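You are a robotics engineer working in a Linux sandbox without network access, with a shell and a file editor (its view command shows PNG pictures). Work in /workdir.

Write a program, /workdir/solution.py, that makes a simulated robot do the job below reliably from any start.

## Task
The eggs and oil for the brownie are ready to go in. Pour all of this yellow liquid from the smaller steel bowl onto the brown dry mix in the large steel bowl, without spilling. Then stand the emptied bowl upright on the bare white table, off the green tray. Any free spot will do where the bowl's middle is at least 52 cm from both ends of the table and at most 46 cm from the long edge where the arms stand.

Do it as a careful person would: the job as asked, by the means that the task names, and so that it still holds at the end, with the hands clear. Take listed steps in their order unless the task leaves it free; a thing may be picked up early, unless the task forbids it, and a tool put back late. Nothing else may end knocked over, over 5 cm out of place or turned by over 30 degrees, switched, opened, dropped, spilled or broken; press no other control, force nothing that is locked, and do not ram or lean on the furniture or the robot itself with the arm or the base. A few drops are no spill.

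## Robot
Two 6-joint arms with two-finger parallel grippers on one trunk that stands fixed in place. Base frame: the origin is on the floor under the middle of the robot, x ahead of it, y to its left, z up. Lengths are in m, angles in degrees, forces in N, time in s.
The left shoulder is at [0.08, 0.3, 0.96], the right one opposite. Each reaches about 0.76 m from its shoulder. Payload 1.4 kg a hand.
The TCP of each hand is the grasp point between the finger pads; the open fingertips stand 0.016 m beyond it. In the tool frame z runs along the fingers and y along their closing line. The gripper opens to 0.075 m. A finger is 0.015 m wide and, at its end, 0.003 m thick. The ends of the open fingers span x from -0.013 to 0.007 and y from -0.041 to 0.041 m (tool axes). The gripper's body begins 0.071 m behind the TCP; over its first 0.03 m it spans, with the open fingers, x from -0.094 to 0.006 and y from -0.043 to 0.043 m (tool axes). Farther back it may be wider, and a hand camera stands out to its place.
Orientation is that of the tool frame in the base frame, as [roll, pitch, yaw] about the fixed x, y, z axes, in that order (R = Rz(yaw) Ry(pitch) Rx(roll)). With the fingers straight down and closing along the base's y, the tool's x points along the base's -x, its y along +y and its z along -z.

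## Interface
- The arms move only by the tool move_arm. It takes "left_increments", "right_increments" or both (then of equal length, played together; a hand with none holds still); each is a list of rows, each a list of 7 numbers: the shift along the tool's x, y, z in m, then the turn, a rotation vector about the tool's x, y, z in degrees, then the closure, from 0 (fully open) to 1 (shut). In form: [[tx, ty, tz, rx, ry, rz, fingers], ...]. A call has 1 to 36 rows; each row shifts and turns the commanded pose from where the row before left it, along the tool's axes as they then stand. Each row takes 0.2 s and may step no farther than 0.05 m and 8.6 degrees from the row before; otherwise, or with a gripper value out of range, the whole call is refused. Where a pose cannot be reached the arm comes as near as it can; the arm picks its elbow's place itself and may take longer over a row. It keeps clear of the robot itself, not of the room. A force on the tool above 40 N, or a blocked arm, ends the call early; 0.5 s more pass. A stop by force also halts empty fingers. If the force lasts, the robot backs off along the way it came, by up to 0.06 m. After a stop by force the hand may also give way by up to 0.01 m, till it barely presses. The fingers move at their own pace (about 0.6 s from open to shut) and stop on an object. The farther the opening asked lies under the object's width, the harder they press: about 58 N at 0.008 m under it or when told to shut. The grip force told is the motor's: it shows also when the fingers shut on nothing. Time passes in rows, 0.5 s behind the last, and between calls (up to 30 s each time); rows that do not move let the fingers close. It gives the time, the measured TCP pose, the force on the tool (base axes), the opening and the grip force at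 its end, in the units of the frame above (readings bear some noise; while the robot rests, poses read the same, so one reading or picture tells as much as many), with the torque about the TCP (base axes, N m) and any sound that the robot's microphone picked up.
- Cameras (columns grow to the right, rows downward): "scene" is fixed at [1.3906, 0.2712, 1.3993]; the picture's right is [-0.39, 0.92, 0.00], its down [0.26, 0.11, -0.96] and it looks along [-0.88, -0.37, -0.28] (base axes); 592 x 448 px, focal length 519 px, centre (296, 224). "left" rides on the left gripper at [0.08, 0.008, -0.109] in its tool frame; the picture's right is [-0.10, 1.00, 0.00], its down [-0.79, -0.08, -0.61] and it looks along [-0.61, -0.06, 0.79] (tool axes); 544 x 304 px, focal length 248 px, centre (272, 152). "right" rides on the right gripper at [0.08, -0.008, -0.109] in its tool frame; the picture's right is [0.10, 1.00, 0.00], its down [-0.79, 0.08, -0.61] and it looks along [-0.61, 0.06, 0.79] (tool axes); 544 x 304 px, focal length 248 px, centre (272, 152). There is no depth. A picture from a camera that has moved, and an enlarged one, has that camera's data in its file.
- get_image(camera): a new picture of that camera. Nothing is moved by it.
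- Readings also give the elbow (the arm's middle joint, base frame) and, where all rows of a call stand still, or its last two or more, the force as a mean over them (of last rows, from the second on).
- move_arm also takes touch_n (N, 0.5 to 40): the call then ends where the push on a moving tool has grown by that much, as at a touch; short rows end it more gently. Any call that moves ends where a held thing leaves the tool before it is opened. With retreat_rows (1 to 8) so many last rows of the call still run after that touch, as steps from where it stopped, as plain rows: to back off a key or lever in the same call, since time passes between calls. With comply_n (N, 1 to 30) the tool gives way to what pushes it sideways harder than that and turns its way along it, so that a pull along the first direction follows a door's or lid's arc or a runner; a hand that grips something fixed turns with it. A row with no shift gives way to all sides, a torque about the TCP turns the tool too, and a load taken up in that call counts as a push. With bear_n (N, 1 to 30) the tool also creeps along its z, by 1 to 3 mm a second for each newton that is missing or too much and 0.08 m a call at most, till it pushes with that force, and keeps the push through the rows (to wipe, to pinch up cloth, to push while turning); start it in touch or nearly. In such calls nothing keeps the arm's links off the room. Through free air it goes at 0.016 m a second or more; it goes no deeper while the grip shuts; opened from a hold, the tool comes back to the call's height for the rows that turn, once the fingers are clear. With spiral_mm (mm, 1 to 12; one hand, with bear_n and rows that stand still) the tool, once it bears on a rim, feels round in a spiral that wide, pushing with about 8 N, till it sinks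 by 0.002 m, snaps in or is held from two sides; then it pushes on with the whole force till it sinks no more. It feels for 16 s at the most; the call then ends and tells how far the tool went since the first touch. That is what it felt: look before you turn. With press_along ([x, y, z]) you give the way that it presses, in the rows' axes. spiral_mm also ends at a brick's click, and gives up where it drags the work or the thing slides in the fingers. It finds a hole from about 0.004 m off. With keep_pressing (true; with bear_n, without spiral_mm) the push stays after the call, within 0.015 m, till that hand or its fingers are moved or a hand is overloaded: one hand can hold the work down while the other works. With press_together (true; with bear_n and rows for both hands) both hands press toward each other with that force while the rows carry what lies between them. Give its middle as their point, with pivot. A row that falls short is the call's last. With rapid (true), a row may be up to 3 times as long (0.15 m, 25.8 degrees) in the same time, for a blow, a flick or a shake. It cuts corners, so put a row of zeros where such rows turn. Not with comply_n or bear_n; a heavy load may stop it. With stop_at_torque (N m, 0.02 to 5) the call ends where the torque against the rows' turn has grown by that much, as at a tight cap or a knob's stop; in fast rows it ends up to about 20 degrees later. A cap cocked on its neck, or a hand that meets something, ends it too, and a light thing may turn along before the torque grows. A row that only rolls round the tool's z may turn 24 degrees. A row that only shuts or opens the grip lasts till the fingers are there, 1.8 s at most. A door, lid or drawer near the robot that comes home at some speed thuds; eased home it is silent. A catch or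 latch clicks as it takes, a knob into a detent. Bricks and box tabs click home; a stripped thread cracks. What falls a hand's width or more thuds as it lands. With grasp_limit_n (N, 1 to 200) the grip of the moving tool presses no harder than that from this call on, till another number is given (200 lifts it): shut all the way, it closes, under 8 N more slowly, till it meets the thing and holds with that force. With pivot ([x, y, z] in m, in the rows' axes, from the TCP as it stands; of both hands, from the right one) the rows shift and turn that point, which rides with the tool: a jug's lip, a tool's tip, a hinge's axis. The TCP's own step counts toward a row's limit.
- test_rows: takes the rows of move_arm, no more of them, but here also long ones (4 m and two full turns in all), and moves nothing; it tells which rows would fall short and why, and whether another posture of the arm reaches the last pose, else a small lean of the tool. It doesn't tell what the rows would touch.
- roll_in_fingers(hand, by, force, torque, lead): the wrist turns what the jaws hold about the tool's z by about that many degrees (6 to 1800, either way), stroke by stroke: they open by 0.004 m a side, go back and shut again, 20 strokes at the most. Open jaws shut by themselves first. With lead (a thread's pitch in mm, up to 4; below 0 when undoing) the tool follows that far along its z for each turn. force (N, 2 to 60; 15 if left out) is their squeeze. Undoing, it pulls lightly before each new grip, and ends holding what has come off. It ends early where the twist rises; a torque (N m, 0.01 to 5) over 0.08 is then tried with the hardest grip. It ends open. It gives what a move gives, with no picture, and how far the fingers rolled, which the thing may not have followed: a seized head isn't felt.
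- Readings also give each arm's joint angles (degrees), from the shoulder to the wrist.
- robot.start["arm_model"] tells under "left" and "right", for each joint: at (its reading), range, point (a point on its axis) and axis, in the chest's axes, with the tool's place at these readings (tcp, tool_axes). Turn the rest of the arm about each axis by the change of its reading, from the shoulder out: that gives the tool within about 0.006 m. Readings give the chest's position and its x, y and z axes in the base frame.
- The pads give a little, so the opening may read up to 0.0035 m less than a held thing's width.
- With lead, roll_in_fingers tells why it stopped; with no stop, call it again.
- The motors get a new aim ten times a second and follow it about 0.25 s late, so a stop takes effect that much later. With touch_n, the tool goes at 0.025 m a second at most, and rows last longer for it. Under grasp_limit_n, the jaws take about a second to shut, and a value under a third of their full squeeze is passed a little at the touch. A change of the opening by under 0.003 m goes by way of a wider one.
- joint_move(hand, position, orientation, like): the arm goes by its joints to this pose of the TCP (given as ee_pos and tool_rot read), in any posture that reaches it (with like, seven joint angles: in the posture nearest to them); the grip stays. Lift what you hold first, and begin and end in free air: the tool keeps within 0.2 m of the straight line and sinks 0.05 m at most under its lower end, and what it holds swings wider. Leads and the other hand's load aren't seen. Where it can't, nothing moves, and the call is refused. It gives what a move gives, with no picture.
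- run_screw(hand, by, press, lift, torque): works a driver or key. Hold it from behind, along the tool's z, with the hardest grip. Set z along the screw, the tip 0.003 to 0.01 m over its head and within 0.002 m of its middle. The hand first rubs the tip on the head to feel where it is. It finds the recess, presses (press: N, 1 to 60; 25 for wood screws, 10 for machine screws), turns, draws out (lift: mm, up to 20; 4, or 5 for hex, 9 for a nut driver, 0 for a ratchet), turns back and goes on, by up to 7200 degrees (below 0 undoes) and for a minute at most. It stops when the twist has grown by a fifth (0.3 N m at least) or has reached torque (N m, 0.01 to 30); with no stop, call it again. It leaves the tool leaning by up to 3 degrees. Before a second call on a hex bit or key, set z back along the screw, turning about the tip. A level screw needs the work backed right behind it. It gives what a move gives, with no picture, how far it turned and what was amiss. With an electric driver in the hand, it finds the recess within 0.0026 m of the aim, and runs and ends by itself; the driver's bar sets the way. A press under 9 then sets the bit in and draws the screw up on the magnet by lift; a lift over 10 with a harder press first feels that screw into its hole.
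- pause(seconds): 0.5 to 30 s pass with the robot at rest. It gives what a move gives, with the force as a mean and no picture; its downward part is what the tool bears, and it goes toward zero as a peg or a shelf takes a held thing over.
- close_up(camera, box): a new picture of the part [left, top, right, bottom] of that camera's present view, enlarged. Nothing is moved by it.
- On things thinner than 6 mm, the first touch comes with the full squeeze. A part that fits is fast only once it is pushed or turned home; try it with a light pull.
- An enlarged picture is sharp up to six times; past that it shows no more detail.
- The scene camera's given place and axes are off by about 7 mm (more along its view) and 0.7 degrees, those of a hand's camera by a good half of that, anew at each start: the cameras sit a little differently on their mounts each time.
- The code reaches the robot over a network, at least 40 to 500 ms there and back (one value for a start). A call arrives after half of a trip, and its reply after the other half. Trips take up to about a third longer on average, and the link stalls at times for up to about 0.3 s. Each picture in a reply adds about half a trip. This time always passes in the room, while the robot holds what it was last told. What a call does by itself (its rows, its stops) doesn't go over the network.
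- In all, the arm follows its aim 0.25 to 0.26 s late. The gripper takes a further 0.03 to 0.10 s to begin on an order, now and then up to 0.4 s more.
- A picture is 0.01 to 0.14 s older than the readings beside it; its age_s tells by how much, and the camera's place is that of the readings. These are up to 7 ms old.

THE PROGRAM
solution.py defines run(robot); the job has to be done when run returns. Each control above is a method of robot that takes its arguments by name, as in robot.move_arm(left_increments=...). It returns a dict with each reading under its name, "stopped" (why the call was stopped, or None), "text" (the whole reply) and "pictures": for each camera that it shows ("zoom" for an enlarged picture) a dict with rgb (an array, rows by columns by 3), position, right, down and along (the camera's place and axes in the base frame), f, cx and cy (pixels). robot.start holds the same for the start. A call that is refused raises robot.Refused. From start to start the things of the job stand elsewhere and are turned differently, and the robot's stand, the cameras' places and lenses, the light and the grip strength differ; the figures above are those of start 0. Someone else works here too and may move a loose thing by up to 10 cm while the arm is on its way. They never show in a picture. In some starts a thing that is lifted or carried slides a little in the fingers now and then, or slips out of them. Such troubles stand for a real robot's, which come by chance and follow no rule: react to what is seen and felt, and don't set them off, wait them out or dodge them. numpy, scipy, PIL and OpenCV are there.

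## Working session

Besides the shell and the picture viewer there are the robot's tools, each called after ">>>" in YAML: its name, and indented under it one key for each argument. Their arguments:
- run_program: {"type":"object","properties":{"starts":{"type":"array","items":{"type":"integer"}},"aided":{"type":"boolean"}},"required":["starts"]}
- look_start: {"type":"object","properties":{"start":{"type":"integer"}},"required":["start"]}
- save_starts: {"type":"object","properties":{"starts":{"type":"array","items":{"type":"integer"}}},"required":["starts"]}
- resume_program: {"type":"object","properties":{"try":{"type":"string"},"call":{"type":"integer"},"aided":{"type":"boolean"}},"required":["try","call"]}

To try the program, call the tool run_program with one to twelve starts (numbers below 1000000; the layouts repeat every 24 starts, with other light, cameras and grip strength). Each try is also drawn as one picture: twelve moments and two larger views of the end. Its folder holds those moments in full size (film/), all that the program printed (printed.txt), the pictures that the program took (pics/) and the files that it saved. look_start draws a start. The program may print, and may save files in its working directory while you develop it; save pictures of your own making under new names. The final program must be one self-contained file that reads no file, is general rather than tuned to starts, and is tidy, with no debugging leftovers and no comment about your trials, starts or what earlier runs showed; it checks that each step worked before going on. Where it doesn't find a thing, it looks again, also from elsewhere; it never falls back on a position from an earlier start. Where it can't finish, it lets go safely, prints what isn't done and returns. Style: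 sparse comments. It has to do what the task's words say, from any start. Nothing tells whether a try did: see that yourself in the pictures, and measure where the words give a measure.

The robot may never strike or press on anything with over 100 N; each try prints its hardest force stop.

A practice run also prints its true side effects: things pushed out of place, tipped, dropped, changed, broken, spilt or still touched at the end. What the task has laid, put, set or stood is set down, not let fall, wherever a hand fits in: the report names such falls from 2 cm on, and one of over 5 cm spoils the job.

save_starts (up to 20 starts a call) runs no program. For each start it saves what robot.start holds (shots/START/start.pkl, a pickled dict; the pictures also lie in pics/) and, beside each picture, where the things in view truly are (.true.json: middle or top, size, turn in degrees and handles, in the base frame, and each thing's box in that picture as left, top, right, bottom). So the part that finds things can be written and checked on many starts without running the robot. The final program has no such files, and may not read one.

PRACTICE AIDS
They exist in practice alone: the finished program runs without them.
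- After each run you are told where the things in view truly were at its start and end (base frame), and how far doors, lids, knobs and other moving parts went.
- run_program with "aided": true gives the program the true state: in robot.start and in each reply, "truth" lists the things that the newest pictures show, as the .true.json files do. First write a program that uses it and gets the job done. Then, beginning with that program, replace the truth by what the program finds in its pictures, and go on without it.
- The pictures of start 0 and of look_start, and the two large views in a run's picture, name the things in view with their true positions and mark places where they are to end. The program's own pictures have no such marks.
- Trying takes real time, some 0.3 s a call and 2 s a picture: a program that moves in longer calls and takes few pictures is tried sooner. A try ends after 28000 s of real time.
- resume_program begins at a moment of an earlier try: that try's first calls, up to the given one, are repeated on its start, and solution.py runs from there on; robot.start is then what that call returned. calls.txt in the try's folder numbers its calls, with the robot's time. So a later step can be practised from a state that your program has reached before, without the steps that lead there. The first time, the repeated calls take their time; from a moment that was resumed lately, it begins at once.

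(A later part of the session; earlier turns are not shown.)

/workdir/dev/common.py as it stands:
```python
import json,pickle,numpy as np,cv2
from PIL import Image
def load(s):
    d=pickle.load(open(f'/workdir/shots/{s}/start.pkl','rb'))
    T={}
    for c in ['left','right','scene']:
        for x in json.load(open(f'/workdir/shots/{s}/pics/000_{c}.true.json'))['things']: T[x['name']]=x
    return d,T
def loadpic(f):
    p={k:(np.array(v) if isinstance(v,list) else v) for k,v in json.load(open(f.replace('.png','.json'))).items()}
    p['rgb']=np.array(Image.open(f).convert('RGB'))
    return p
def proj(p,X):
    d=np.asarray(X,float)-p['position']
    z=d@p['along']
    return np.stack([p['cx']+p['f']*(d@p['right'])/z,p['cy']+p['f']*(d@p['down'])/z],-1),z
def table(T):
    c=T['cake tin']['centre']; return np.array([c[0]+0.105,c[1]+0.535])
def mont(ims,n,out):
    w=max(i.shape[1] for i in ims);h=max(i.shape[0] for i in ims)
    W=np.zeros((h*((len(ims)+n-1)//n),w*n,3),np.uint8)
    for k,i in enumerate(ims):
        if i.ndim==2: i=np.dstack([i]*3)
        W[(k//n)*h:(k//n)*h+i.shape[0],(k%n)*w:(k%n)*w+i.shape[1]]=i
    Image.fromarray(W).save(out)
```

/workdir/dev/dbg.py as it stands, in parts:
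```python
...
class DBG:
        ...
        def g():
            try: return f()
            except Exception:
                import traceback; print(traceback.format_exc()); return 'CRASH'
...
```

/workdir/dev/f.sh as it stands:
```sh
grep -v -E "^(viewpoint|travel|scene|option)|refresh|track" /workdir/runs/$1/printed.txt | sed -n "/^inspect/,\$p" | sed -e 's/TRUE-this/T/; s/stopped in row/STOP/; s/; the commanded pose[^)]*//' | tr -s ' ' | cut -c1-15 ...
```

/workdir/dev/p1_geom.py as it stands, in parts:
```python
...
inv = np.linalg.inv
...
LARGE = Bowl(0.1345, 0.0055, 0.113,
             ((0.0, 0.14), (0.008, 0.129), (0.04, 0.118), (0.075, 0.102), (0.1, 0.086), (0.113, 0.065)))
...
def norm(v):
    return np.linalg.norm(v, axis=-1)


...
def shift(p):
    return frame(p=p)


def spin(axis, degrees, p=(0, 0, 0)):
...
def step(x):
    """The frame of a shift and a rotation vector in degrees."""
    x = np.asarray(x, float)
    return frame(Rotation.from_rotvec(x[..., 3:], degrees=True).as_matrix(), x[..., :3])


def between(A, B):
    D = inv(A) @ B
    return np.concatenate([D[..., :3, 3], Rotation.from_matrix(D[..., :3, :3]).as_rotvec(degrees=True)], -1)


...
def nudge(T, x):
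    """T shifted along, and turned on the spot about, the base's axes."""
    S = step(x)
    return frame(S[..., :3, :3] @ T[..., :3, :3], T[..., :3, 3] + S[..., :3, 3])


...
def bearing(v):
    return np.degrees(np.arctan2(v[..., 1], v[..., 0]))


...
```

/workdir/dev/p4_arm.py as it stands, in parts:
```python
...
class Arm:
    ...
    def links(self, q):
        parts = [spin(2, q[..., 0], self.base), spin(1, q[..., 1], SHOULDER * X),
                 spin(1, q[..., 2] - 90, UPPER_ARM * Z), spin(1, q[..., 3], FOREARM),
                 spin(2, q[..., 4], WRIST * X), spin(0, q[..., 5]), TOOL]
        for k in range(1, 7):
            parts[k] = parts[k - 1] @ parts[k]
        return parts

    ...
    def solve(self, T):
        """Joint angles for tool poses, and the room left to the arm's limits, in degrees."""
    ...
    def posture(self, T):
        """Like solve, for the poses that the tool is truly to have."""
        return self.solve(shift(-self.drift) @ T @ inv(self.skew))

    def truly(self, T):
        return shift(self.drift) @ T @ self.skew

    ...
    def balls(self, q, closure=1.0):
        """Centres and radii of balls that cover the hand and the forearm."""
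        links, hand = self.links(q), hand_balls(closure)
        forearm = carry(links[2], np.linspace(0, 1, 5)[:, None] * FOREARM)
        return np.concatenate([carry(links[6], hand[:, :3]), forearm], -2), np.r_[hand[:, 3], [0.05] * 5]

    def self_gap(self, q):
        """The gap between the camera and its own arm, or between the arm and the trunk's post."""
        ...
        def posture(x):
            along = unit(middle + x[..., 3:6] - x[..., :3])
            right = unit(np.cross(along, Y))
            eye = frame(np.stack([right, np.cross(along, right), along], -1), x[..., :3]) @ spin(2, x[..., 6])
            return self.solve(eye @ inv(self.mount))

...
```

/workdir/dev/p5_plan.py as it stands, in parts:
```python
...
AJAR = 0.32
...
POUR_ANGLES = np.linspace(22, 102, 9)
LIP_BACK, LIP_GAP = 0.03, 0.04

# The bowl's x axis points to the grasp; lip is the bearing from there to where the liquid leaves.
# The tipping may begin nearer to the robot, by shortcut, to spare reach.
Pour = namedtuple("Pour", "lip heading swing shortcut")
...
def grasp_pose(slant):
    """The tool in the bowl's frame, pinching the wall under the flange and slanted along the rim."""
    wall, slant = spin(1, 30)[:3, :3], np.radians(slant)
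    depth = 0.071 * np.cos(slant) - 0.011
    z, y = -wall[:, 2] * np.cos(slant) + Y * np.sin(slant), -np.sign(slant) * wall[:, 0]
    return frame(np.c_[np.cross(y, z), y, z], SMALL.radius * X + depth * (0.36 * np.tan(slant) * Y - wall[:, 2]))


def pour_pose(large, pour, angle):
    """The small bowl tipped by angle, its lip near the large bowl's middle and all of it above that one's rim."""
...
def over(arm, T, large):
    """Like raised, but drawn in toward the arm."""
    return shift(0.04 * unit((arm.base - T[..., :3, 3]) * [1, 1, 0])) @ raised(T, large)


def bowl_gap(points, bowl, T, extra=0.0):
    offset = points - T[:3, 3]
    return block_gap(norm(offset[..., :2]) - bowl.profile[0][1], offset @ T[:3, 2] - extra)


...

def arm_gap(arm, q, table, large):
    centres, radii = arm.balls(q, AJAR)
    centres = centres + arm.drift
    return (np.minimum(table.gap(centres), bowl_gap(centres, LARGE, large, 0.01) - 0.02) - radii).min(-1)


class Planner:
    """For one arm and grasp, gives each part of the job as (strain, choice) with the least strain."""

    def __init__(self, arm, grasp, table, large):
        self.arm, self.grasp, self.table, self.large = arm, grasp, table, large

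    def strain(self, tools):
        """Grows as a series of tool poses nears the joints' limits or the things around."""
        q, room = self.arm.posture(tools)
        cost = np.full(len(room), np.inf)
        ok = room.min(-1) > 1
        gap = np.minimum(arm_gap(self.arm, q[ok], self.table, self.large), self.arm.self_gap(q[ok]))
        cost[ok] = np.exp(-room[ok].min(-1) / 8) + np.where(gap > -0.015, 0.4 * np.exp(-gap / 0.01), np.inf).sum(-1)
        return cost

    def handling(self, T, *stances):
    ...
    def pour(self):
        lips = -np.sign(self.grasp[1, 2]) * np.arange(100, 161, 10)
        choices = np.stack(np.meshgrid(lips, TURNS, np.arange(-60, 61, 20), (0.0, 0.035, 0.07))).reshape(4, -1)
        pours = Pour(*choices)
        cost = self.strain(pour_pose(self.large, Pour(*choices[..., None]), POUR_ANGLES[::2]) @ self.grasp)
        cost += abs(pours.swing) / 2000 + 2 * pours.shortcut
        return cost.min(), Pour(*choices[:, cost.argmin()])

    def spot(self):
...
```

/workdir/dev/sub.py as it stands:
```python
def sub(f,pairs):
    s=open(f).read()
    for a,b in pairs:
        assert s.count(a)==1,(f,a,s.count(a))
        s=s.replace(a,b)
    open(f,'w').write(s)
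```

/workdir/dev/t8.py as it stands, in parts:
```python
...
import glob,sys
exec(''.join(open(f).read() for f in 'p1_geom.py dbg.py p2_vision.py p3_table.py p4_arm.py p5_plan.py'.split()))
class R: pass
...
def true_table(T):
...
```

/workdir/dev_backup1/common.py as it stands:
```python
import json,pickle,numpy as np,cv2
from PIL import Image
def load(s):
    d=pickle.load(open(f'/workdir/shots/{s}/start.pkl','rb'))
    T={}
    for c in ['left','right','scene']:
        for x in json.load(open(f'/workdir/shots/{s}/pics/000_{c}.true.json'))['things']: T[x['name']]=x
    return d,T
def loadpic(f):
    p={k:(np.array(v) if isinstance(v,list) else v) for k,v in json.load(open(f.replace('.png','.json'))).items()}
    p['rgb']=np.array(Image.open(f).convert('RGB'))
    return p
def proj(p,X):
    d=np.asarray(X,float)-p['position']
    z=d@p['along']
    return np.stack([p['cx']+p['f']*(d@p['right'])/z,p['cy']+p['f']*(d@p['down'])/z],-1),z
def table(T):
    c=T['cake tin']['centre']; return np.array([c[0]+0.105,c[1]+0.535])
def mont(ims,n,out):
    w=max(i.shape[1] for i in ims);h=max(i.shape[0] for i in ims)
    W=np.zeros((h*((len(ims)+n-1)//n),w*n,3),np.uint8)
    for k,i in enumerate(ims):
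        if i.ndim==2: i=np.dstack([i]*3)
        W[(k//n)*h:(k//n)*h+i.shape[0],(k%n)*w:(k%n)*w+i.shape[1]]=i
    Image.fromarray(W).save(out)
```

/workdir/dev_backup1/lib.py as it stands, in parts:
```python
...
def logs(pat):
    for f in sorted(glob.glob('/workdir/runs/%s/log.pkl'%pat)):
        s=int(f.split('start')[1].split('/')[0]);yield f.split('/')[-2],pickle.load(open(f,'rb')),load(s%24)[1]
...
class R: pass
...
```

View /workdir/runs/020_start87/film.png

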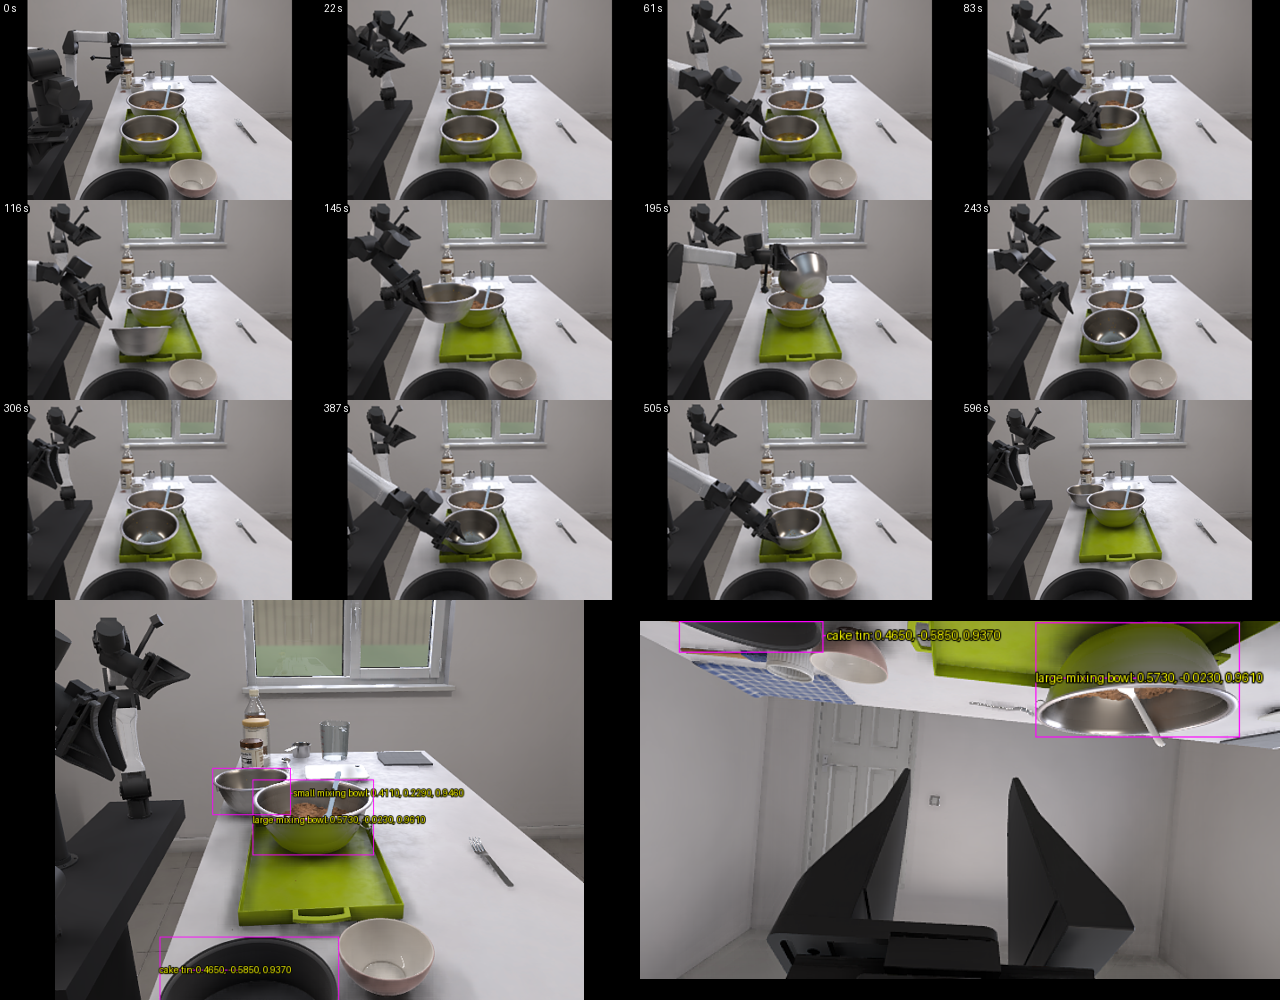

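View /workdir/runs/020_start88/film.png

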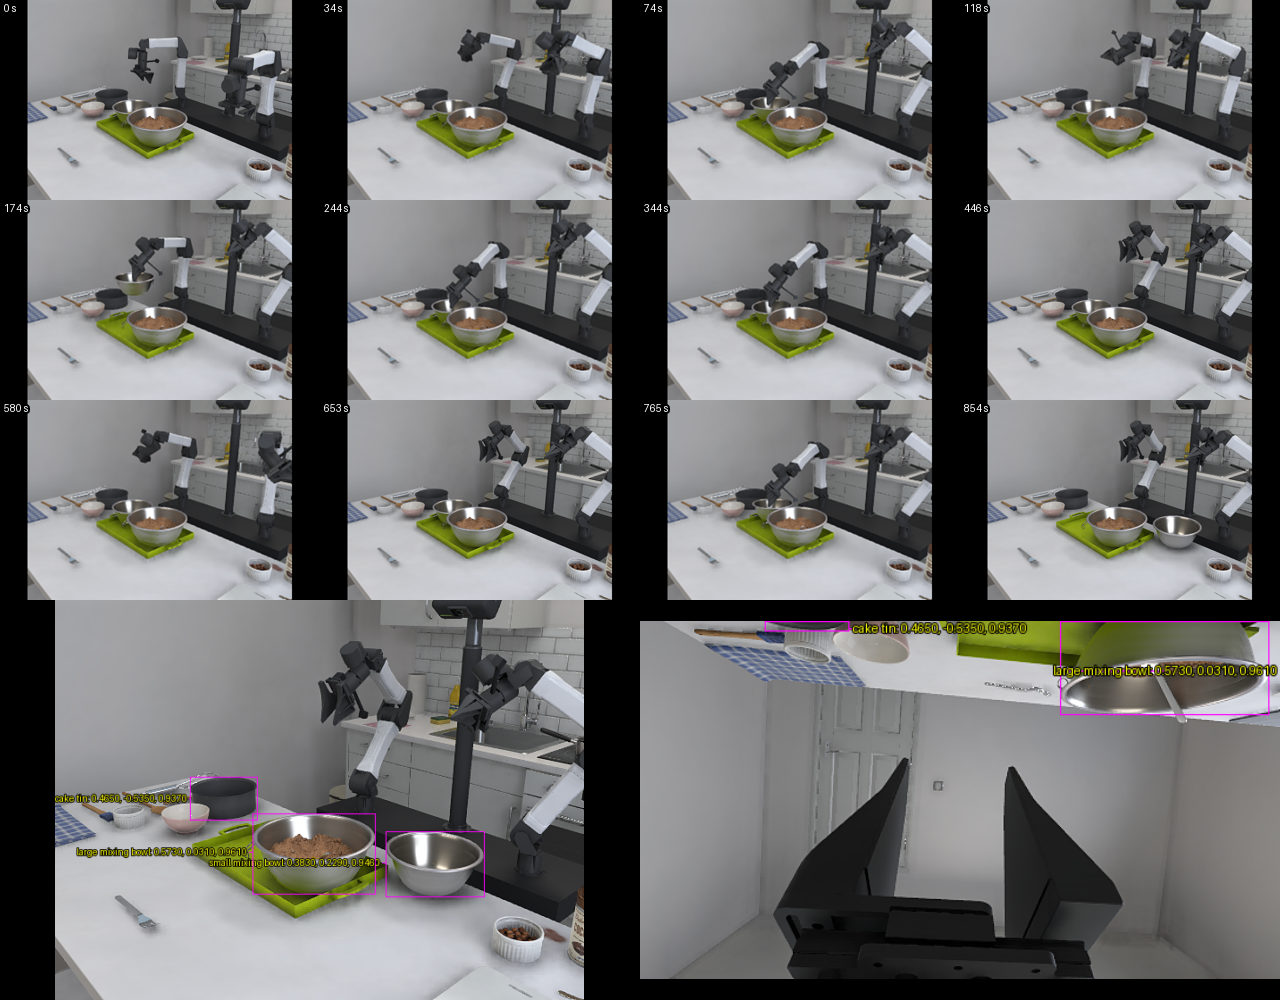

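View /workdir/runs/020_start80/film.png

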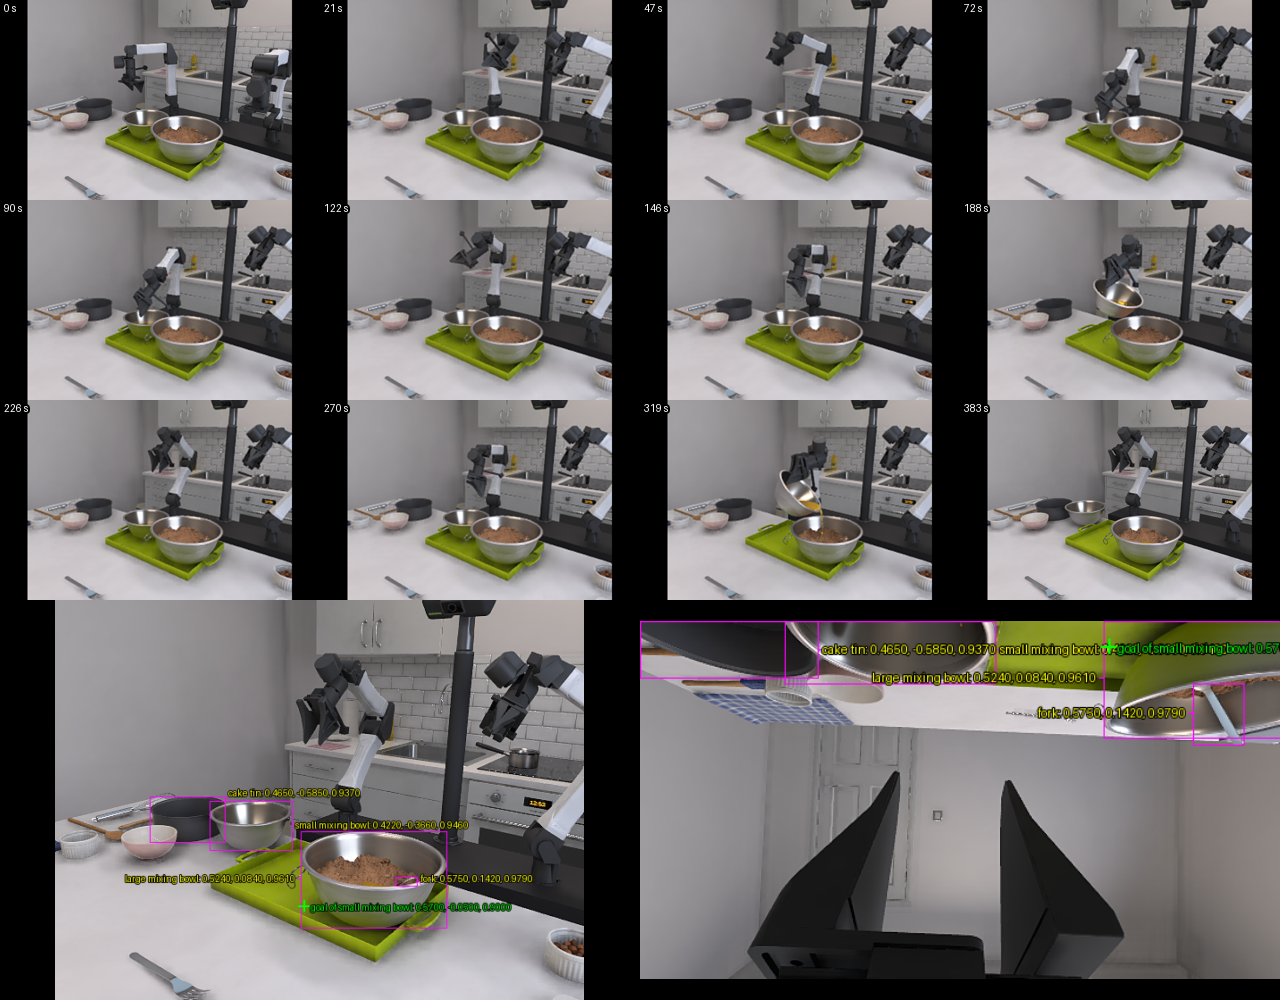

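```bash
cd /workdir/dev; bash f.sh 020_start87 > /tmp/f.txt; grep -n "^inspect" /tmp/f.txt; grep -E "^option" ../runs/020_start87/printed.txt | grep right | sed -n 4,6p;  n=$(grep -n "FAULT out of reach" /tmp/f.txt | sed -n 1p | cut -d: -f1); sed -n "$((n-8)),$((n+42))p" /tmp/f.txt
```

```text
1:inspect [-0.003 0.005 -0.004] [ 0.7 -0.5 -2. ] 0.721 0.244
35:inspect [0. 0.006 0.005] [-0.4 0.3 -0.9] 0.86 0.126
139:inspect [ 0.002 -0.006 0.003] [ 0.9 0.4 -4.2] 0.806 0.206
185:inspect [-0. 0.002 -0.001] [ 1.1 -0. -3.2] 0.808 0.269
234:inspect [-0.002 0.004 -0.002] [ 0.6 -1.5 -3.4] 0.668 0.23
283:inspect [-0.001 0.003 0.001] [ 0.8 -1.3 -3.5] 0.71 0.14
362:inspect [-0.008 -0.002 0.001] [ 0.5 -2.3 -2.6] 0.698 0.221
option right 42 [0.1   0.078 0.383] -143.0 [-130.  100.   20.    0.] [0.398 0.204] -110.0 0.029
option right 48 [0.063 0.05  0.347] -133.0 [-130.  100.   40.    0.] [0.406 0.22 ] -110.0 0.038
option right 54 [0.045 0.027 0.321] -123.0 [-140.  100.   20.    0.] [0.406 0.22 ] -110.0 0.038
 109 r 8 t 192.5 (2603) e [-0. -1. -0.] lag [-0. -0.1 0.2 0. 0.4 0.1] ld 2.3/21 w 0.0101 54 
 110 r 11 t 195.5 (2749) e [ 3. 2. -8.] lag [-0.1 -0.9 0. -0. 0.2 -0. ] ld 2.3/28 w 0.0101 55 
 111 r 11 t 198.4 (2884) e [ 1. 0. -1.] lag [-0.1 -0.1 -0.2 0.4 0.3 0.2] ld 2.3/21 w 0.0101 54 
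 held T [ 1. -8. -1.] tilt 24/22 room 25.0 14.0
 113 gauge S d [-9. 3. 7.] 3.7 sc 0.55 [0.74 0.36] T [ 9. -13. -6.] tilt 24/19
 hold [ 0.088 0.014 -0.041] [-0.664 0.391 -0.637] yellow 0.0 nan
 114 r 11 t 202.3 (3042) e [-0. -0. -1.] lag [ 0. -0. -0.1 -0.1 -0.1 0.3] ld 2.3/18 w 0.0101 54 
 115 r 11 t 204.7 (3080) e [ 16. -22. 5.] lag [ 2.9 3.4 -4.9 2.7 0.4 2.4] ld 2.3/30 w 0.0101 54 ['right hand out of reach, approached as far as the ar
FAULT out of reach True
Taking the job up anew: the right arm stopped early (out of reach).
 118 gauge S d [ 11. -7. -15.] 5.7 sc 0.59 [0.62 0.56] T [-1. 7. -1.] tilt 7/7
 hold [ 0.082 0.013 -0.032] [-0.59 0.444 -0.675] yellow 0.0 nan
 119 r 5 t 209.0 (3094) e [ -6. 8. -10.] lag [-1. -0.7 -0.9 0.4 -0.4 -0.2] ld 2.3/29 w 0.0101 54 
 held T [-11. 16. -14.] tilt 1/0 room 8.0 2.0
 120 r 11 t 212.0 (3099) e [-3. 7. -6.] lag [-1.2 -0.7 -0.1 -0.4 0.2 -0.7] ld 2.3/24 w 0.0101 54 
 121 r 11 t 215.1 (3104) e [-1. 8. -6.] lag [-1.5 -0.2 -0.5 -0.4 0.8 -0.3] ld 2.3/25 w 0.0101 54 
 held T [-3. 8. -6.] tilt 1/0 room 42.0 15.0
 123 gauge S d [ 3. -10. 5.] 0.4 sc 0.70 [0.66 0.74] T [-3. 10. -4.] tilt 1/1
 hold [ 0.076 0.012 -0.038] [-0.589 0.45 -0.671] yellow nan nan
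 124 r 8 t 218.5 (3113) e [-3. 8. -6.] lag [-1.4 -0.1 -0.5 -0.6 0.6 -0.3] ld 2.3/27 w 0.0101 54 
 125 r 8 t 220.9 (3118) e [-2. 8. -5.] lag [-1.2 -0.1 -0.4 -0.4 0.3 0.1] ld 2.3/28 w 0.0101 54 
 held T [ -6. 18. -12.] tilt 1/0 room 63.0 46.0
 127 gauge S d [-2. 2. -1.] 0.4 sc 0.74 [0.7 0.79] T [-1. 7. -5.] tilt 1/1
 hold [ 0.077 0.012 -0.036] [-0.59 0.444 -0.674] yellow 0.0 nan
 128 r 10 t 224.6 (3128) e [10. 7. 16.] lag [-0.7 1. 0.2 2.3 -0.5 -2.2] ld 2.3/6 w 0.0101 54 
 held T [10. 14. 19.] tilt 4/0 room 55.0 54.0
 129 r 8 t 227.1 (3133) e [10. 8. 13.] lag [-0.8 0.7 -0.2 2.9 -0.6 -2.7] ld 0.0/18 w 0.0101 54 
 held T [12. 16. 23.] tilt 7/0 room 53.0 53.0
 131 gauge S d [0. 0. 9.] 2.5 sc 0.76 [0.72 0.8 ] T [-0. 6. -5.] tilt 7/7
 hold [ 0.079 0.013 -0.042] [-0.618 0.411 -0.67 ] yellow 0.0 nan
 132 r 5 t 230.1 (3145) e [10. 10. 12.] lag [-0.6 0.7 -0.1 2.6 -1.4 -3.7] ld 0.0/18 w 0.0101 54 
 held T [11. 16. 16.] tilt 7/0 room 53.0 52.0
 133 r 3 t 231.4 (3150) e [12. 10. 19.] lag [-0.6 1.3 0.3 2.5 -1.5 -3.7] ld 0.0/24 w 0.0101 54 
 held T [13. 16. 24.] tilt 8/0 room 52.0 52.0
 135 gauge S d [ 1. -1. 1.] 1.5 sc 0.75 [0.71 0.8 ] T [-2. 7. -4.] tilt 8/8
 hold [ 0.08 0.013 -0.041] [-0.619 0.388 -0.683] yellow 0.0 nan
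 136 r 4 t 234.2 (3160) e [12. 9. 14.] lag [-0.7 0.7 0. 2.8 -0.7 -4. ] ld 0.0/20 w 0.0101 54 
 held T [11. 15. 17.] tilt 6/0 room 55.0 53.0
 137 r 3 t 235.6 (3162) e [14. 9. 20.] lag [-0.5 1.1 0.6 2.6 -1.3 -3.9] ld 0.0/26 w 0.0101 54 
 held T [12. 15. 25.] tilt 6/0 room 53.0 53.0
 139 gauge S d [ 0. -0. -1.] 0.6 sc 0.73 [0.7 0.77] T [-4. 7. -4.] tilt 6/7
 hold [ 0.081 0.013 -0.04 ] [-0.618 0.38 -0.689] yellow 0.0 nan
Taking the job up anew: the bowl doesn't come to stand.
 140 r 5 t 238.8 (3172) e [3. 9. 4.] lag [-1.1 0.4 -0.1 0.8 -0.3 -0.6] ld 0.0/10 w 0.0511 0 
 141 r 15 t 242.5 (3178) e [-2. 7. -6.] lag [-1.4 -0.2 -0.8 -0.2 0.4 -0.2] ld 0.0/9 w 0.0511 0 
 142 r 11 t 245.8 (3184) e [-0. 5. -2.] lag [-2.9 -0.1 -0.3 -0.1 1.7 -1.1] ld 0.0/5 w 0.0511 0 
 146 leaning S d [ 8. 6. 11.] 10.4 sc 0.85 [0.75 0.96] T [-3. 7. -4.] tilt 11/10
watcher 0.669 0.78 [0.889 1. 1. 0.936]
 149 r 13 t 255.6 (3202) e [-1. 7. -3.] lag [-1.6 0.4 -0.8 0.3 0.9 -0.2] ld 0.0/7 w 0.0511 0 
inspect [ 0.002 -0.006 0.003] [ 0.9 0.4 -4.2] 0.806 0.206
 153 r 12 t 261.5 (3212) e [-2. 7. -5.] lag [-1.3 0. -0.5 -0.2 0.5 0. ] ld 0.0/8 w 0.0511 0 
```

```bash
cd /workdir/dev; cat > t13.py <<'E'
from lib import *
for name,L,T in logs('0[12]*'):
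    if int(name[:3])<12: continue
    arms={}
    prev=None
    for e in L:
        if e['kind']=='start':
            r=R();r.start=e['start']
            try: arms={s:Arm(r,s) for s in('left','right')}
            except Exception: break
        if e['kind']=='move':
            if 'out of reach' in e['reply']['text']:
                a=arms[e['side']]
                print(name,e['n'],e['side'],'ld',round(e['load'],1),'\n  prevcmd',a.solve(prev['cmd'])[0].round(),'cmd',a.solve(e['cmd'])[0].round(),a.solve(e['cmd'])[1].round(),'meas',a.solve(e['meas'])[0].round(),a.self_gap(a.solve(e['cmd'])[0]).round(3))
                print('  ',[l for l in e['reply']['text'].split('\n') if 'out of reach' in l][0][:330])
            prev=e
E
python3 t13.py
```

```text
017_start88 65 right ld 0.0 
  prevcmd [ 58.  43.  63.  40. -30.  71.] cmd [ 64.  38.  40.  71. -34.  77.] 7.0 meas [ 64.  36.  46.  68. -33.  77.] 0.094
   right hand out of reach, approached as far as the arm can: row 13 (row 13: the arm would meet the other arm; short by 0.006 m and 0.0 degrees)
020_start87 115 right ld 2.3 
  prevcmd [ 42.  19.  60.  67. -52.  73.] cmd [ 63.  35.  36.  84. -48.  94.] 0.0 meas [ 60.  32.  42.  83. -47.  91.] 0.102
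   right hand out of reach, approached as far as the arm can: row 8 (row 8: the arm would meet the other arm; short by 0.003 m and 0.0 degrees)
020_start87 318 right ld 2.3 
  prevcmd [ 45.   2.  81.  54. -33.  75.] cmd [ 59.  27.  49.  64. -36.  79.] 12.0 meas [ 59.  27.  50.  67. -35.  78.] 0.117
   right hand out of reach, approached as far as the arm can: row 8 (row 8: the arm would meet the other arm; short by 0.006 m and 1.0 degrees)
020_start87 322 right ld 2.3 
  prevcmd [ 59.  27.  49.  64. -36.  79.] cmd [ 61.  36.  43.  68. -41.  89.] 8.0 meas [ 59.  28.  48.  68. -35.  79.] 0.109
   right hand out of reach, approached as far as the arm can: row 2 (row 2: the arm would meet the other arm; short by 0.004 m and 2.0 degrees)
020_start88 459 right ld 2.3 
  prevcmd [ 49.  10.  74.  55. -35.  75.] cmd [ 63.  45.  27.  84. -41.  86.] 1.0 meas [ 60.  35.  40.  77. -40.  83.] 0.101
   right hand out of reach, approached as far as the arm can: row 6 (row 6: the arm would meet the other arm; short by 0.016 m and 2.0 degrees)
```

```bash
cd /workdir/dev; cat > t13.py <<'E'
from lib import *
for name,L,T in logs('0[12]*'):
    if int(name[:3])<15: continue
    arms={}
    last={};least=(9,)
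    for e in L:
        if e['kind']=='start':
            r=R();r.start=e['start']
            try: arms={s:Arm(r,s) for s in('left','right')}
            except Exception: break
        if e['kind']=='move':
            last[e['side']]=e
            if len(last)<2: continue
            a=arms[e['side']];o=[s for s in arms if s!=e['side']][0];b=arms[o]
            qa,qb=a.solve(e['meas'])[0],b.solve(last[o]['meas'])[0]
            (ca,ra),(cb,rb)=a.balls(qa),b.balls(qb)
            D=norm(ca[:,None]-cb)-ra[:,None]-rb;i,j=np.unravel_index(D.argmin(),D.shape)
            if 'out of reach' in e['reply']['text']:
                print(name,e['n'],e['side'],qa.round(),qb.round(),D.min().round(3),i,j,ca[i],cb[j],b.base)
                print('   own links',[a.links(qa)[k][:3,3] for k in(2,3,4,6)],'\n   other',[b.links(qb)[k][:3,3] for k in(2,3,4,6)])
            elif D.min()<least[0]: least=(D.min().round(3),e['n'],i,j)
    print(name,*least)
E
python3 t13.py; grep -E "^(viewpoint|watcher)" ../runs/020_start87/printed.txt | head -12
```

```text
015_start49 0.035 49 9 7
015_start60 0.149 8 9 9
015_start65 0.091 57 7 0
015_start72 0.12 63 9 6
015_start74 0.197 8 9 9
015_start75 0.194 8 8 8
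015_start76 0.194 6 8 9
015_start77 0.168 11 9 9
015_start78 0.025 49 9 7
015_start80 0.147 107 9 1
016_start60 0.162 8 9 9
016_start72 0.155 6 9 9
016_start76 0.214 6 8 8
016_start77 0.161 11 9 9
016_start78 0.03 66 9 7
016_start80 0.188 6 9 9
017_start80 0.185 6 9 9
017_start81 0.155 6 9 9
017_start82 0.175 7 8 8
017_start83 0.037 231 16 7
017_start84 0.137 79 8 9
017_start85 0.231 8 8 8
017_start86 0.142 6 9 9
017_start87 0.147 97 8 9
017_start88 65 right [ 64.  36.  46.  68. -33.  77.] [-54. -19.  71.  80.  37. 109.] 0.007 16 7 [0.238 0.068 1.267] [0.224 0.144 1.297] [0.06 0.3  0.96]
   own links [array([ 0.136, -0.143,  1.174]), array([0.238, 0.068, 1.267]), array([0.254, 0.101, 1.203]), array([0.336, 0.142, 1.057])] 
   other [array([0.02 , 0.355, 1.209]), array([0.111, 0.23 , 1.409]), array([0.144, 0.185, 1.36 ]), array([0.305, 0.191, 1.3  ])]
017_start88 0.029 49 16 7
017_start89 0.061 84 8 1
017_start90 0.152 6 9 9
017_start91 0.039 65 9 7
018_start87 9
019_start103 9
019_start80 9
019_start83 9
019_start87 9
019_start88 9
019_start89 9
019_start90 9
019_start93 9
019_start98 9
019_start99 9
020_start103 0.027 76 9 0
020_start80 0.108 189 9 1
020_start83 0.05 76 16 7
020_start87 115 right [ 60.  32.  42.  83. -47.  91.] [-63. -19.  72.  79.  40. 105.] 0.026 9 7 [0.267 0.053 1.239] [0.206 0.12  1.294] [0.06 0.3  0.96]
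   own links [array([ 0.142, -0.161,  1.183]), array([0.252, 0.029, 1.308]), array([0.267, 0.053, 1.239]), array([0.375, 0.055, 1.105])] 
   other [array([0.029, 0.359, 1.209]), array([0.103, 0.218, 1.405]), array([0.128, 0.169, 1.355]), array([0.29 , 0.161, 1.297])]
020_start87 318 right [ 59.  27.  50.  67. -35.  78.] [-70. -21.  74.  78.  45. 110.] 0.035 9 3 [0.271 0.051 1.246] [0.238 0.139 1.306] [0.06 0.3  0.96]
   own links [array([ 0.132, -0.18 ,  1.195]), array([0.249, 0.014, 1.307]), array([0.271, 0.051, 1.246]), array([0.366, 0.095, 1.11 ])] 
   other [array([0.035, 0.37 , 1.207]), array([0.09 , 0.219, 1.401]), array([0.108, 0.167, 1.352]), array([0.272, 0.145, 1.305])]
020_start87 322 right [ 59.  28.  48.  68. -35.  79.] [-70. -21.  74.  78.  45. 110.] 0.033 9 3 [0.272 0.053 1.248] [0.238 0.139 1.306] [0.06 0.3  0.96]
   own links [array([ 0.134, -0.176,  1.193]), array([0.25 , 0.016, 1.308]), array([0.272, 0.053, 1.248]), array([0.368, 0.095, 1.112])] 
   other [array([0.035, 0.37 , 1.207]), array([0.09 , 0.219, 1.401]), array([0.108, 0.167, 1.352]), array([0.272, 0.145, 1.305])]
020_start87 0.026 399 16 7
020_start88 459 right [ 60.  35.  40.  77. -40.  83.] [-69. -27.  83.  77.  48. 110.] 0.035 9 7 [0.272 0.072 1.231] [0.186 0.136 1.271] [0.06 0.3  0.96]
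   own links [array([ 0.146, -0.15 ,  1.175]), array([0.255, 0.042, 1.297]), array([0.272, 0.072, 1.231]), array([0.369, 0.094, 1.091])] 
   other [array([0.025, 0.393, 1.196]), array([0.086, 0.233, 1.381]), array([0.105, 0.182, 1.331]), array([0.271, 0.172, 1.286])]
020_start88 0.037 524 9 3
020_start89 0.088 75 9 0
020_start90 0.151 6 9 9
020_start93 0.154 8 9 9
020_start98 0.118 70 9 7
viewpoint right [ 0.245 -0.226  1.338] 4.293 [  57.  -28.  100.   72.  -52. -110.]
viewpoint left [0.275 0.155 1.384] 4.385 [-63.  -8.  71.  78.  44. 105.]
viewpoint left [0.255 0.221 1.418] 6.364 [-59. -16.  67.  80.  36. 109.]
watcher 0.782 0.749 [0.848 1.    1.    0.873]
viewpoint left [0.24  0.224 1.406] 6.309 [-64. -19.  72.  80.  41. 105.]
watcher 0.933 0.722 [0.852 1.    1.    0.869]
viewpoint left [0.213 0.209 1.406] 6.576 [-73. -25.  80.  76.  47. 110.]
watcher 0.669 0.78 [0.889 1.    1.    0.936]
viewpoint left [0.215 0.216 1.408] 6.57 [-72. -25.  79.  78.  46. 110.]
watcher 0.705 0.784 [0.9   1.    1.    0.927]
viewpoint left [0.215 0.21  1.409] 6.579 [-72. -24.  78.  77.  47. 110.]
watcher 0.75 0.756 [0.891 1.    1.    0.932]
```

```bash
cd /workdir/dev; grep -E "^option right|^inspect|anew|^found|^watcher" ../runs/020_start88/printed.txt | tr -s ' ' | cut -c1-140 | head -44;  bash f.sh 020_start88 > /tmp/f.txt; for k in 1 3; do n=$(grep -n "way is out" /tmp/f.txt | sed -n ${k}p | cut -d: -f1); sed -n "$((n-10)),$((n))p" /tmp/f.txt; done
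```

```text
found [ 0.55 -0.205 0.994] [0.579 0.042 1.017] [0.887 0.819 0.225 0.733 0.72 0.887]
option right 42 [0.454 0.074 0.48 ] -120.0 [-130. 100. 20. 0.] [0.406 0.26 ] -110.0 0.029
option right 48 [0.432 0.043 0.444] -120.0 [-130. 100. 20. 0.] [0.406 0.26 ] -110.0 0.029
option right 54 [0.642 0.03 0.405] -80.0 [-140. 100. 20. 0.] [0.406 0.276] -100.0 0.031
watcher 0.772 0.708 [0.835 0.999 1. 0.901]
inspect [0.014 0.002 0.01 ] [-2.5 -3.5 -2.5] 0.564 0.332
Taking the job up anew: the hand no longer bears the bowl.
found [ 0.551 -0.21 0.994] [0.582 0.037 1.017] [0.89 0.812 0.505 0.741 0.707 0.879]
option right 42 [0.466 0.076 0.55 ] -130.0 [-130. 100. 20. 0.] [0.414 0.26 ] -110.0 0.029
option right 48 [0.576 0.047 0.49 ] -120.0 [-130. 100. 40. 0.] [0.414 0.26 ] -110.0 0.029
option right 54 [0.632 0.029 0.457] -80.0 [-140. 100. 20. 0.] [0.414 0.276] -100.0 0.031
watcher 0.769 0.7 [0.825 1. 1. 0.91 ]
inspect [0.011 0.001 0.013] [-3.1 -3.5 -1.5] 0.556 0.201
Taking the job up anew: the way is out of reach.
found [ 0.549 -0.214 0.994] [0.582 0.033 1.017] [0.87 0.781 0.648 0.738 0.715 0.87 ]
option right 42 [0.375 0. 0.589] -130.0 0 [0.414 0.252] -110.0 0.026
option right 48 [0.216 0. 0.529] -130.0 0 [0.414 0.252] -110.0 0.026
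option right 54 [0.121 0. 0.501] -130.0 0 [0.414 0.252] -110.0 0.026
watcher 0.745 0.746 [0.9 1. 1. 0.924]
inspect [ 0.006 -0.001 0.013] [-2.9 -3.7 -1.1] 0.55 0.218
Taking the job up anew: the way is out of reach.
found [ 0.548 -0.213 0.994] [0.583 0.034 1.017] [0.819 0.813 0.645 0.745 0.72 0.865]
option right 42 [0.257 0. 0.557] -130.0 0 [0.414 0.252] -110.0 0.026
option right 48 [0.14 0. 0.503] -130.0 0 [0.414 0.252] -110.0 0.026
option right 54 [0.08 0. 0.48] -130.0 0 [0.414 0.252] -110.0 0.026
watcher 0.778 0.739 [0.9 1. 1. 0.919]
inspect [0.007 0.001 0.013] [-3. -3.8 -1.3] 0.581 0.222
Taking the job up anew: the way is out of reach.
found [ 0.547 -0.214 0.994] [0.582 0.033 1.017] [0.846 0.808 0.643 0.737 0.7 0.866]
option right 42 [0.322 0. 0.573] -130.0 0 [0.414 0.252] -110.0 0.026
option right 48 [0.173 0. 0.516] -130.0 0 [0.414 0.252] -110.0 0.026
option right 54 [0.096 0. 0.49 ] -130.0 0 [0.414 0.252] -110.0 0.026
watcher 0.778 0.743 [0.9 1. 1. 0.925]
inspect [ 0.006 -0.001 0.014] [-2.9 -3.7 -1.2] 0.55 0.209
Taking the job up anew: the way is out of reach.
found [ 0.545 -0.212 0.994] [0.582 0.034 1.017] [0.887 0.827 0.639 0.733 0.709 0.865]
option right 42 [0.387 0. 0.589] -130.0 0 [0.414 0.252] -110.0 0.026
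option right 48 [0.216 0. 0.529] -130.0 0 [0.414 0.252] -110.0 0.026
option right 54 [0.119 0. 0.502] -130.0 0 [0.414 0.252] -110.0 0.026
watcher 0.786 0.737 [0.899 1. 1. 0.92 ]
inspect [ 0.008 -0.001 0.012] [-3.3 -3.6 -1.4] 0.572 0.25
Taking the job up anew: the way is out of reach.
found [ 0.54 -0.213 0.994] [0.581 0.033 1.017] [0.849 0.846 0.633 0.741 0.706 0.882]
option right 42 [0.346 0. 0.582] -120.0 0 [0.406 0.244] -110.0 0.022
 held T [-6. -8. 4.] tilt 102/102 room 11.0 11.0
 116 r 8 t 209.8 (2193) e [-1. -2. 0.] lag [-0. 0.1 0.1 -0.1 0.7 0.4] ld 2.3/20 w 0.0101 50 
 117 r 8 t 212.1 (2325) e [-1. -2. 0.] lag [-0. 0.2 0.1 -0.2 0.8 0.3] ld 2.3/20 w 0.0101 50 
 118 r 8 t 214.3 (2457) e [-1. -2. 0.] lag [-0.1 0.1 0.2 -0.2 0.8 0.3] ld 2.3/20 w 0.0101 50 
 119 r 8 t 216.7 (2578) e [-1. -2. 0.] lag [-0. 0.2 0. -0.2 0.7 0.2] ld 2.3/20 w 0.0101 50 
 120 r 11 t 219.6 (2727) e [ 1. 2. -6.] lag [-0.2 -0.8 0.3 -0.5 0.4 -0. ] ld 2.3/25 w 0.0101 50 
 121 r 11 t 222.4 (2859) e [-0. 1. -3.] lag [-0.2 -0.7 0.6 -0.8 0.4 0. ] ld 2.3/22 w 0.0101 50 
 held T [ 8. 10. -13.] tilt 23/22 room 10.0 10.0
 123 gauge S d [ 4. 13. -10.] 2.8 sc 0.80 [0.78 0.82] T [ 2. -4. 1.] tilt 23/23
 hold [ 0.093 0.015 -0.038] [-0.63 0.406 -0.662] yellow 0.0 nan
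Taking the job up anew: the way is out of reach.
 249 r 5 t 416.4 (4822) e [-2. 1. -4.] lag [-0.1 -0. -0.8 0.4 -0.1 -0.1] ld 2.3/25 w 0.0099 50 
 held T [-3. -4. -5.] tilt 1/0 room 65.0 62.0
 251 gauge S d [-1. -3. -1.] 0.5 sc 0.69 [0.64 0.75] T [-0. -2. 1.] tilt 1/1
 hold [ 0.086 0.014 -0.035] [-0.627 0.445 -0.639] yellow 0.0 nan
 252 r 5 t 418.9 (4832) e [-2. 1. -6.] lag [-0.2 -0.2 -0.7 -0. 0.1 -0.2] ld 2.3/27 w 0.0099 50 
 held T [-2. -3. -6.] tilt 0/0 room 60.0 58.0
 254 gauge S d [-0. -2. 0.] 0.9 sc 0.68 [0.66 0.7 ] T [-0. -2. 1.] tilt 0/0
 hold [ 0.085 0.014 -0.035] [-0.619 0.44 -0.651] yellow 0.0 nan
 255 r 10 t 422.6 (4844) e [-1. 2. -3.] lag [-0.3 0.1 -0.7 0.3 0.1 -0. ] ld 2.3/21 w 0.0099 50 
 held T [-1. 0. -3.] tilt 0/0 room 42.0 39.0
Taking the job up anew: the way is out of reach.
```

```bash
cd /workdir; rm -rf dev_backup2; cp -r dev dev_backup2; cd dev; cat sub.py; cat > e1.py <<'E'
from sub import sub
sub('p5_plan.py',[
('''def arm_gap(arm, q, table, large):
    centres, radii = arm.balls(q, AJAR)
    centres = centres + arm.drift
    return (np.minimum(table.gap(centres), bowl_gap(centres, LARGE, large, 0.01) - 0.02) - radii).min(-1)
''','''def arm_gap(arm, q, table, large, watcher):
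    centres, radii = arm.balls(q, AJAR)
    gap = np.minimum(table.gap(centres + arm.drift), bowl_gap(centres + arm.drift, LARGE, large, 0.01) - 0.02)
    if watcher:
        gap = np.minimum(gap, cKDTree(watcher.balls(watcher.q)[0]).query(centres)[0] - 0.08)
    return (gap - radii).min(-1)


def within_reach(arm, poses, hold):
    """The held bowl's poses, each moved on its level by as little as the arm's limits ask."""
    x = np.random.default_rng(0).uniform(-1, 1, (1500, 6)) * np.linspace(0, 1, 1500)[:, None]
    tries = nudge(poses[:, None], x * LEEWAY)
    cost = norm(x[:, [0, 1, 5]]) + np.maximum(0, 2 - arm.posture(tries @ hold)[1]) / 5
    return tries[np.arange(len(poses)), cost.argmin(1)]
'''),
('''LIP_BACK, LIP_GAP = 0.03, 0.04
''','''LIP_BACK, LIP_GAP = 0.03, 0.04
LEEWAY = np.array([0.04, 0.04, 0, 0, 0, 12])
'''),
('''    def __init__(self, arm, grasp, table, large):
        self.arm, self.grasp, self.table, self.large = arm, grasp, table, large
''','''    def __init__(self, arm, grasp, table, large, watcher=None):
        self.arm, self.grasp, self.table, self.large, self.watcher = arm, grasp, table, large, watcher
'''),
('''        cost = np.full(len(room), np.inf)
        ok = room.min(-1) > 1
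        gap = np.minimum(arm_gap(self.arm, q[ok], self.table, self.large), self.arm.self_gap(q[ok]))
        cost[ok] = np.exp(-room[ok].min(-1) / 8) + np.where(gap > -0.015, 0.4 * np.exp(-gap / 0.01), np.inf).sum(-1)
        return cost
''','''        room = room.min(-1)
        ok = room > -6
        gap = np.minimum(arm_gap(self.arm, q[ok], self.table, self.large, self.watcher), self.arm.self_gap(q[ok]))
        cost = np.where(ok, np.exp(-room / 8) + np.maximum(0, 3 - room) / 4, np.inf)
        cost[ok] += np.where(gap > -0.015, 0.4 * np.exp(-gap / 0.01), np.inf).sum(-1)
        return cost
'''),
])
E
python3 e1.py
cat > t14.py <<'E'
from lib import *
import t8,re
def state(name,n,k=0):
    (_,L,T),=logs(name);r=R();r.start=L[0]['start'];tb=t8.true_table(T);tb.__class__=Table
    txt=open('/workdir/runs/%s/printed.txt'%name).read()
    v=[float(x) for x in re.findall(r'-?\d+\.\d*',re.findall(r'^inspect.*',txt,re.M)[k])]
    mv=[e for e in L if e['kind']=='move' and e['n']<=n];g=[e for e in L if e['kind']=='draw' and e['n']<=n][-1]
    a=Arm(r,mv[-1]['side']);w=Arm(r,'left' if a.side=='right' else 'right');w.q=[e for e in mv if e['side']==w.side][-1]['q']
    a.drift=np.array(v[:3]);a.skew=step([0,0,0]+v[3:6]);a.q=mv[-1]['q'];a.load_at=mv[-1]['load_at']
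    hold=inv(g['bowls'][0][1])@a.truly(mv[-1]['meas']);hold=spin(2,bearing(grasp_pose(42)[:3,3])-bearing(hold[:3,3]))@hold
    return a,w,hold,tb,g['bowls'][1][1]
if __name__=='__main__':
    a,w,hold,tb,large=state('020_start90',48)
    P=Pour(-120,110,20,.07);print(between(grasp_pose(42),hold))
    q,room=a.posture(pour_pose(large,P,POUR_ANGLES)@hold);print(np.c_[q,room].round())
    t=time.time();c,P=Planner(a,hold,tb,large,w).pour();print(c,P,time.time()-t)
    poses=pour_pose(large,P,POUR_ANGLES);q,room=a.posture(poses@hold);print(np.c_[q,room].round())
    t=time.time();N=within_reach(a,poses,hold);print(time.time()-t);print(np.c_[(N-poses)[:,:3,3]*1000,a.posture(N@hold)[1]].round())
    a,w,hold,tb,large=state('020_start88',123,1)
    sp=spin(2,-110,[.414,.26,.99]);poses=np.array([over(a,sp,large),shift(.05*Z)@sp,sp])
    q,room=a.posture(poses@hold);print(np.c_[q,room].round())
    N=within_reach(a,poses,hold);print(np.c_[(N-poses)[:,:3,3]*1000,a.posture(N@hold)[1]].round())
    t=time.time();c,sp=Planner(a,hold,tb,large,None).spot();print(c,sp[:3,3],bearing(sp[:3,0]),time.time()-t)
    poses=np.array([over(a,sp,large),shift(.05*Z)@sp,sp]);q,room=a.posture(poses@hold);print(np.c_[q,room].round())
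E
python3 t14.py
```

```text
def sub(f,pairs):
    s=open(f).read()
    for a,b in pairs:
        assert s.count(a)==1,(f,a,s.count(a))
        s=s.replace(a,b)
    open(f,'w').write(s)
[ 0.     0.006 -0.001  2.156  0.499 -0.713]
[[ 29.  47.  14.  73. -44.  52. -12.]
 [ 30.  49.  14.  64. -50.  40. -12.]
 [ 32.  51.  14.  51. -54.  25. -12.]
 [ 33.  55.  14.  35. -56.   8. -12.]
 [ 35.  51.  29.   9. -56. -10.   2.]
 [ 37.  48.  41. -14. -55. -27.   7.]
 [ 39.  48.  48. -32. -51. -43.  11.]
 [ 41.  49.  53. -46. -45. -55.  15.]
 [ 43.  49.  58. -58. -39. -65.  19.]]
inf Pour(lip=np.float64(-100.0), heading=np.float64(-180.0), swing=np.float64(-60.0), shortcut=np.float64(0.0)) 0.019698619842529297
[[ 19.  62.  14.  40.  10.  20. -77.]
 [ 20.  62.  14.  31.   1.  20. -51.]
 [ 22.  62.  14.  22. -10.  16. -27.]
 [ 25.  63.  14.  12. -20.  10. -12.]
 [ 29.  48.  51. -20. -30.  -0.  13.]
 [ 33.  45.  62. -41. -39. -15.  22.]
 [ 37.  48.  63. -61. -44. -34.  24.]
 [ 41.  56.  56. -77. -44. -55.  11.]
 [ 44.  69.  38. -83. -41. -74.   5.]]
0.010942459106445312
[[-29. -34.   0. -51.]
 [-37. -32.   0. -27.]
 [-29. -11.   0. -12.]
 [-14.  -7.   0.   2.]
 [  0.   0.   0.  13.]
 [  0.   0.   0.  22.]
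 [  0.   0.   0.  24.]
 [  0.   0.   0.  11.]
 [  0.   0.   0.   5.]]
[[ 62.  50.  14.  93. -38.  89. -12.]
 [ 62.  56.  26.  74. -38.  88.  -0.]
 [ 62.  50.  49.  57. -38.  88.  12.]]
[[-12. -24.   0.   2.]
 [  0.  -1.   0.   2.]
 [  0.   0.   0.  12.]]
1.524227498433139 [0.39  0.236 0.99 ] -100.0 0.05698418617248535
[[ 60.  34.  40.  75. -33.  75.   6.]
 [ 60.  36.  62.  50. -33.  75.  23.]
 [ 60.  36.  73.  39. -33.  75.  34.]]
```

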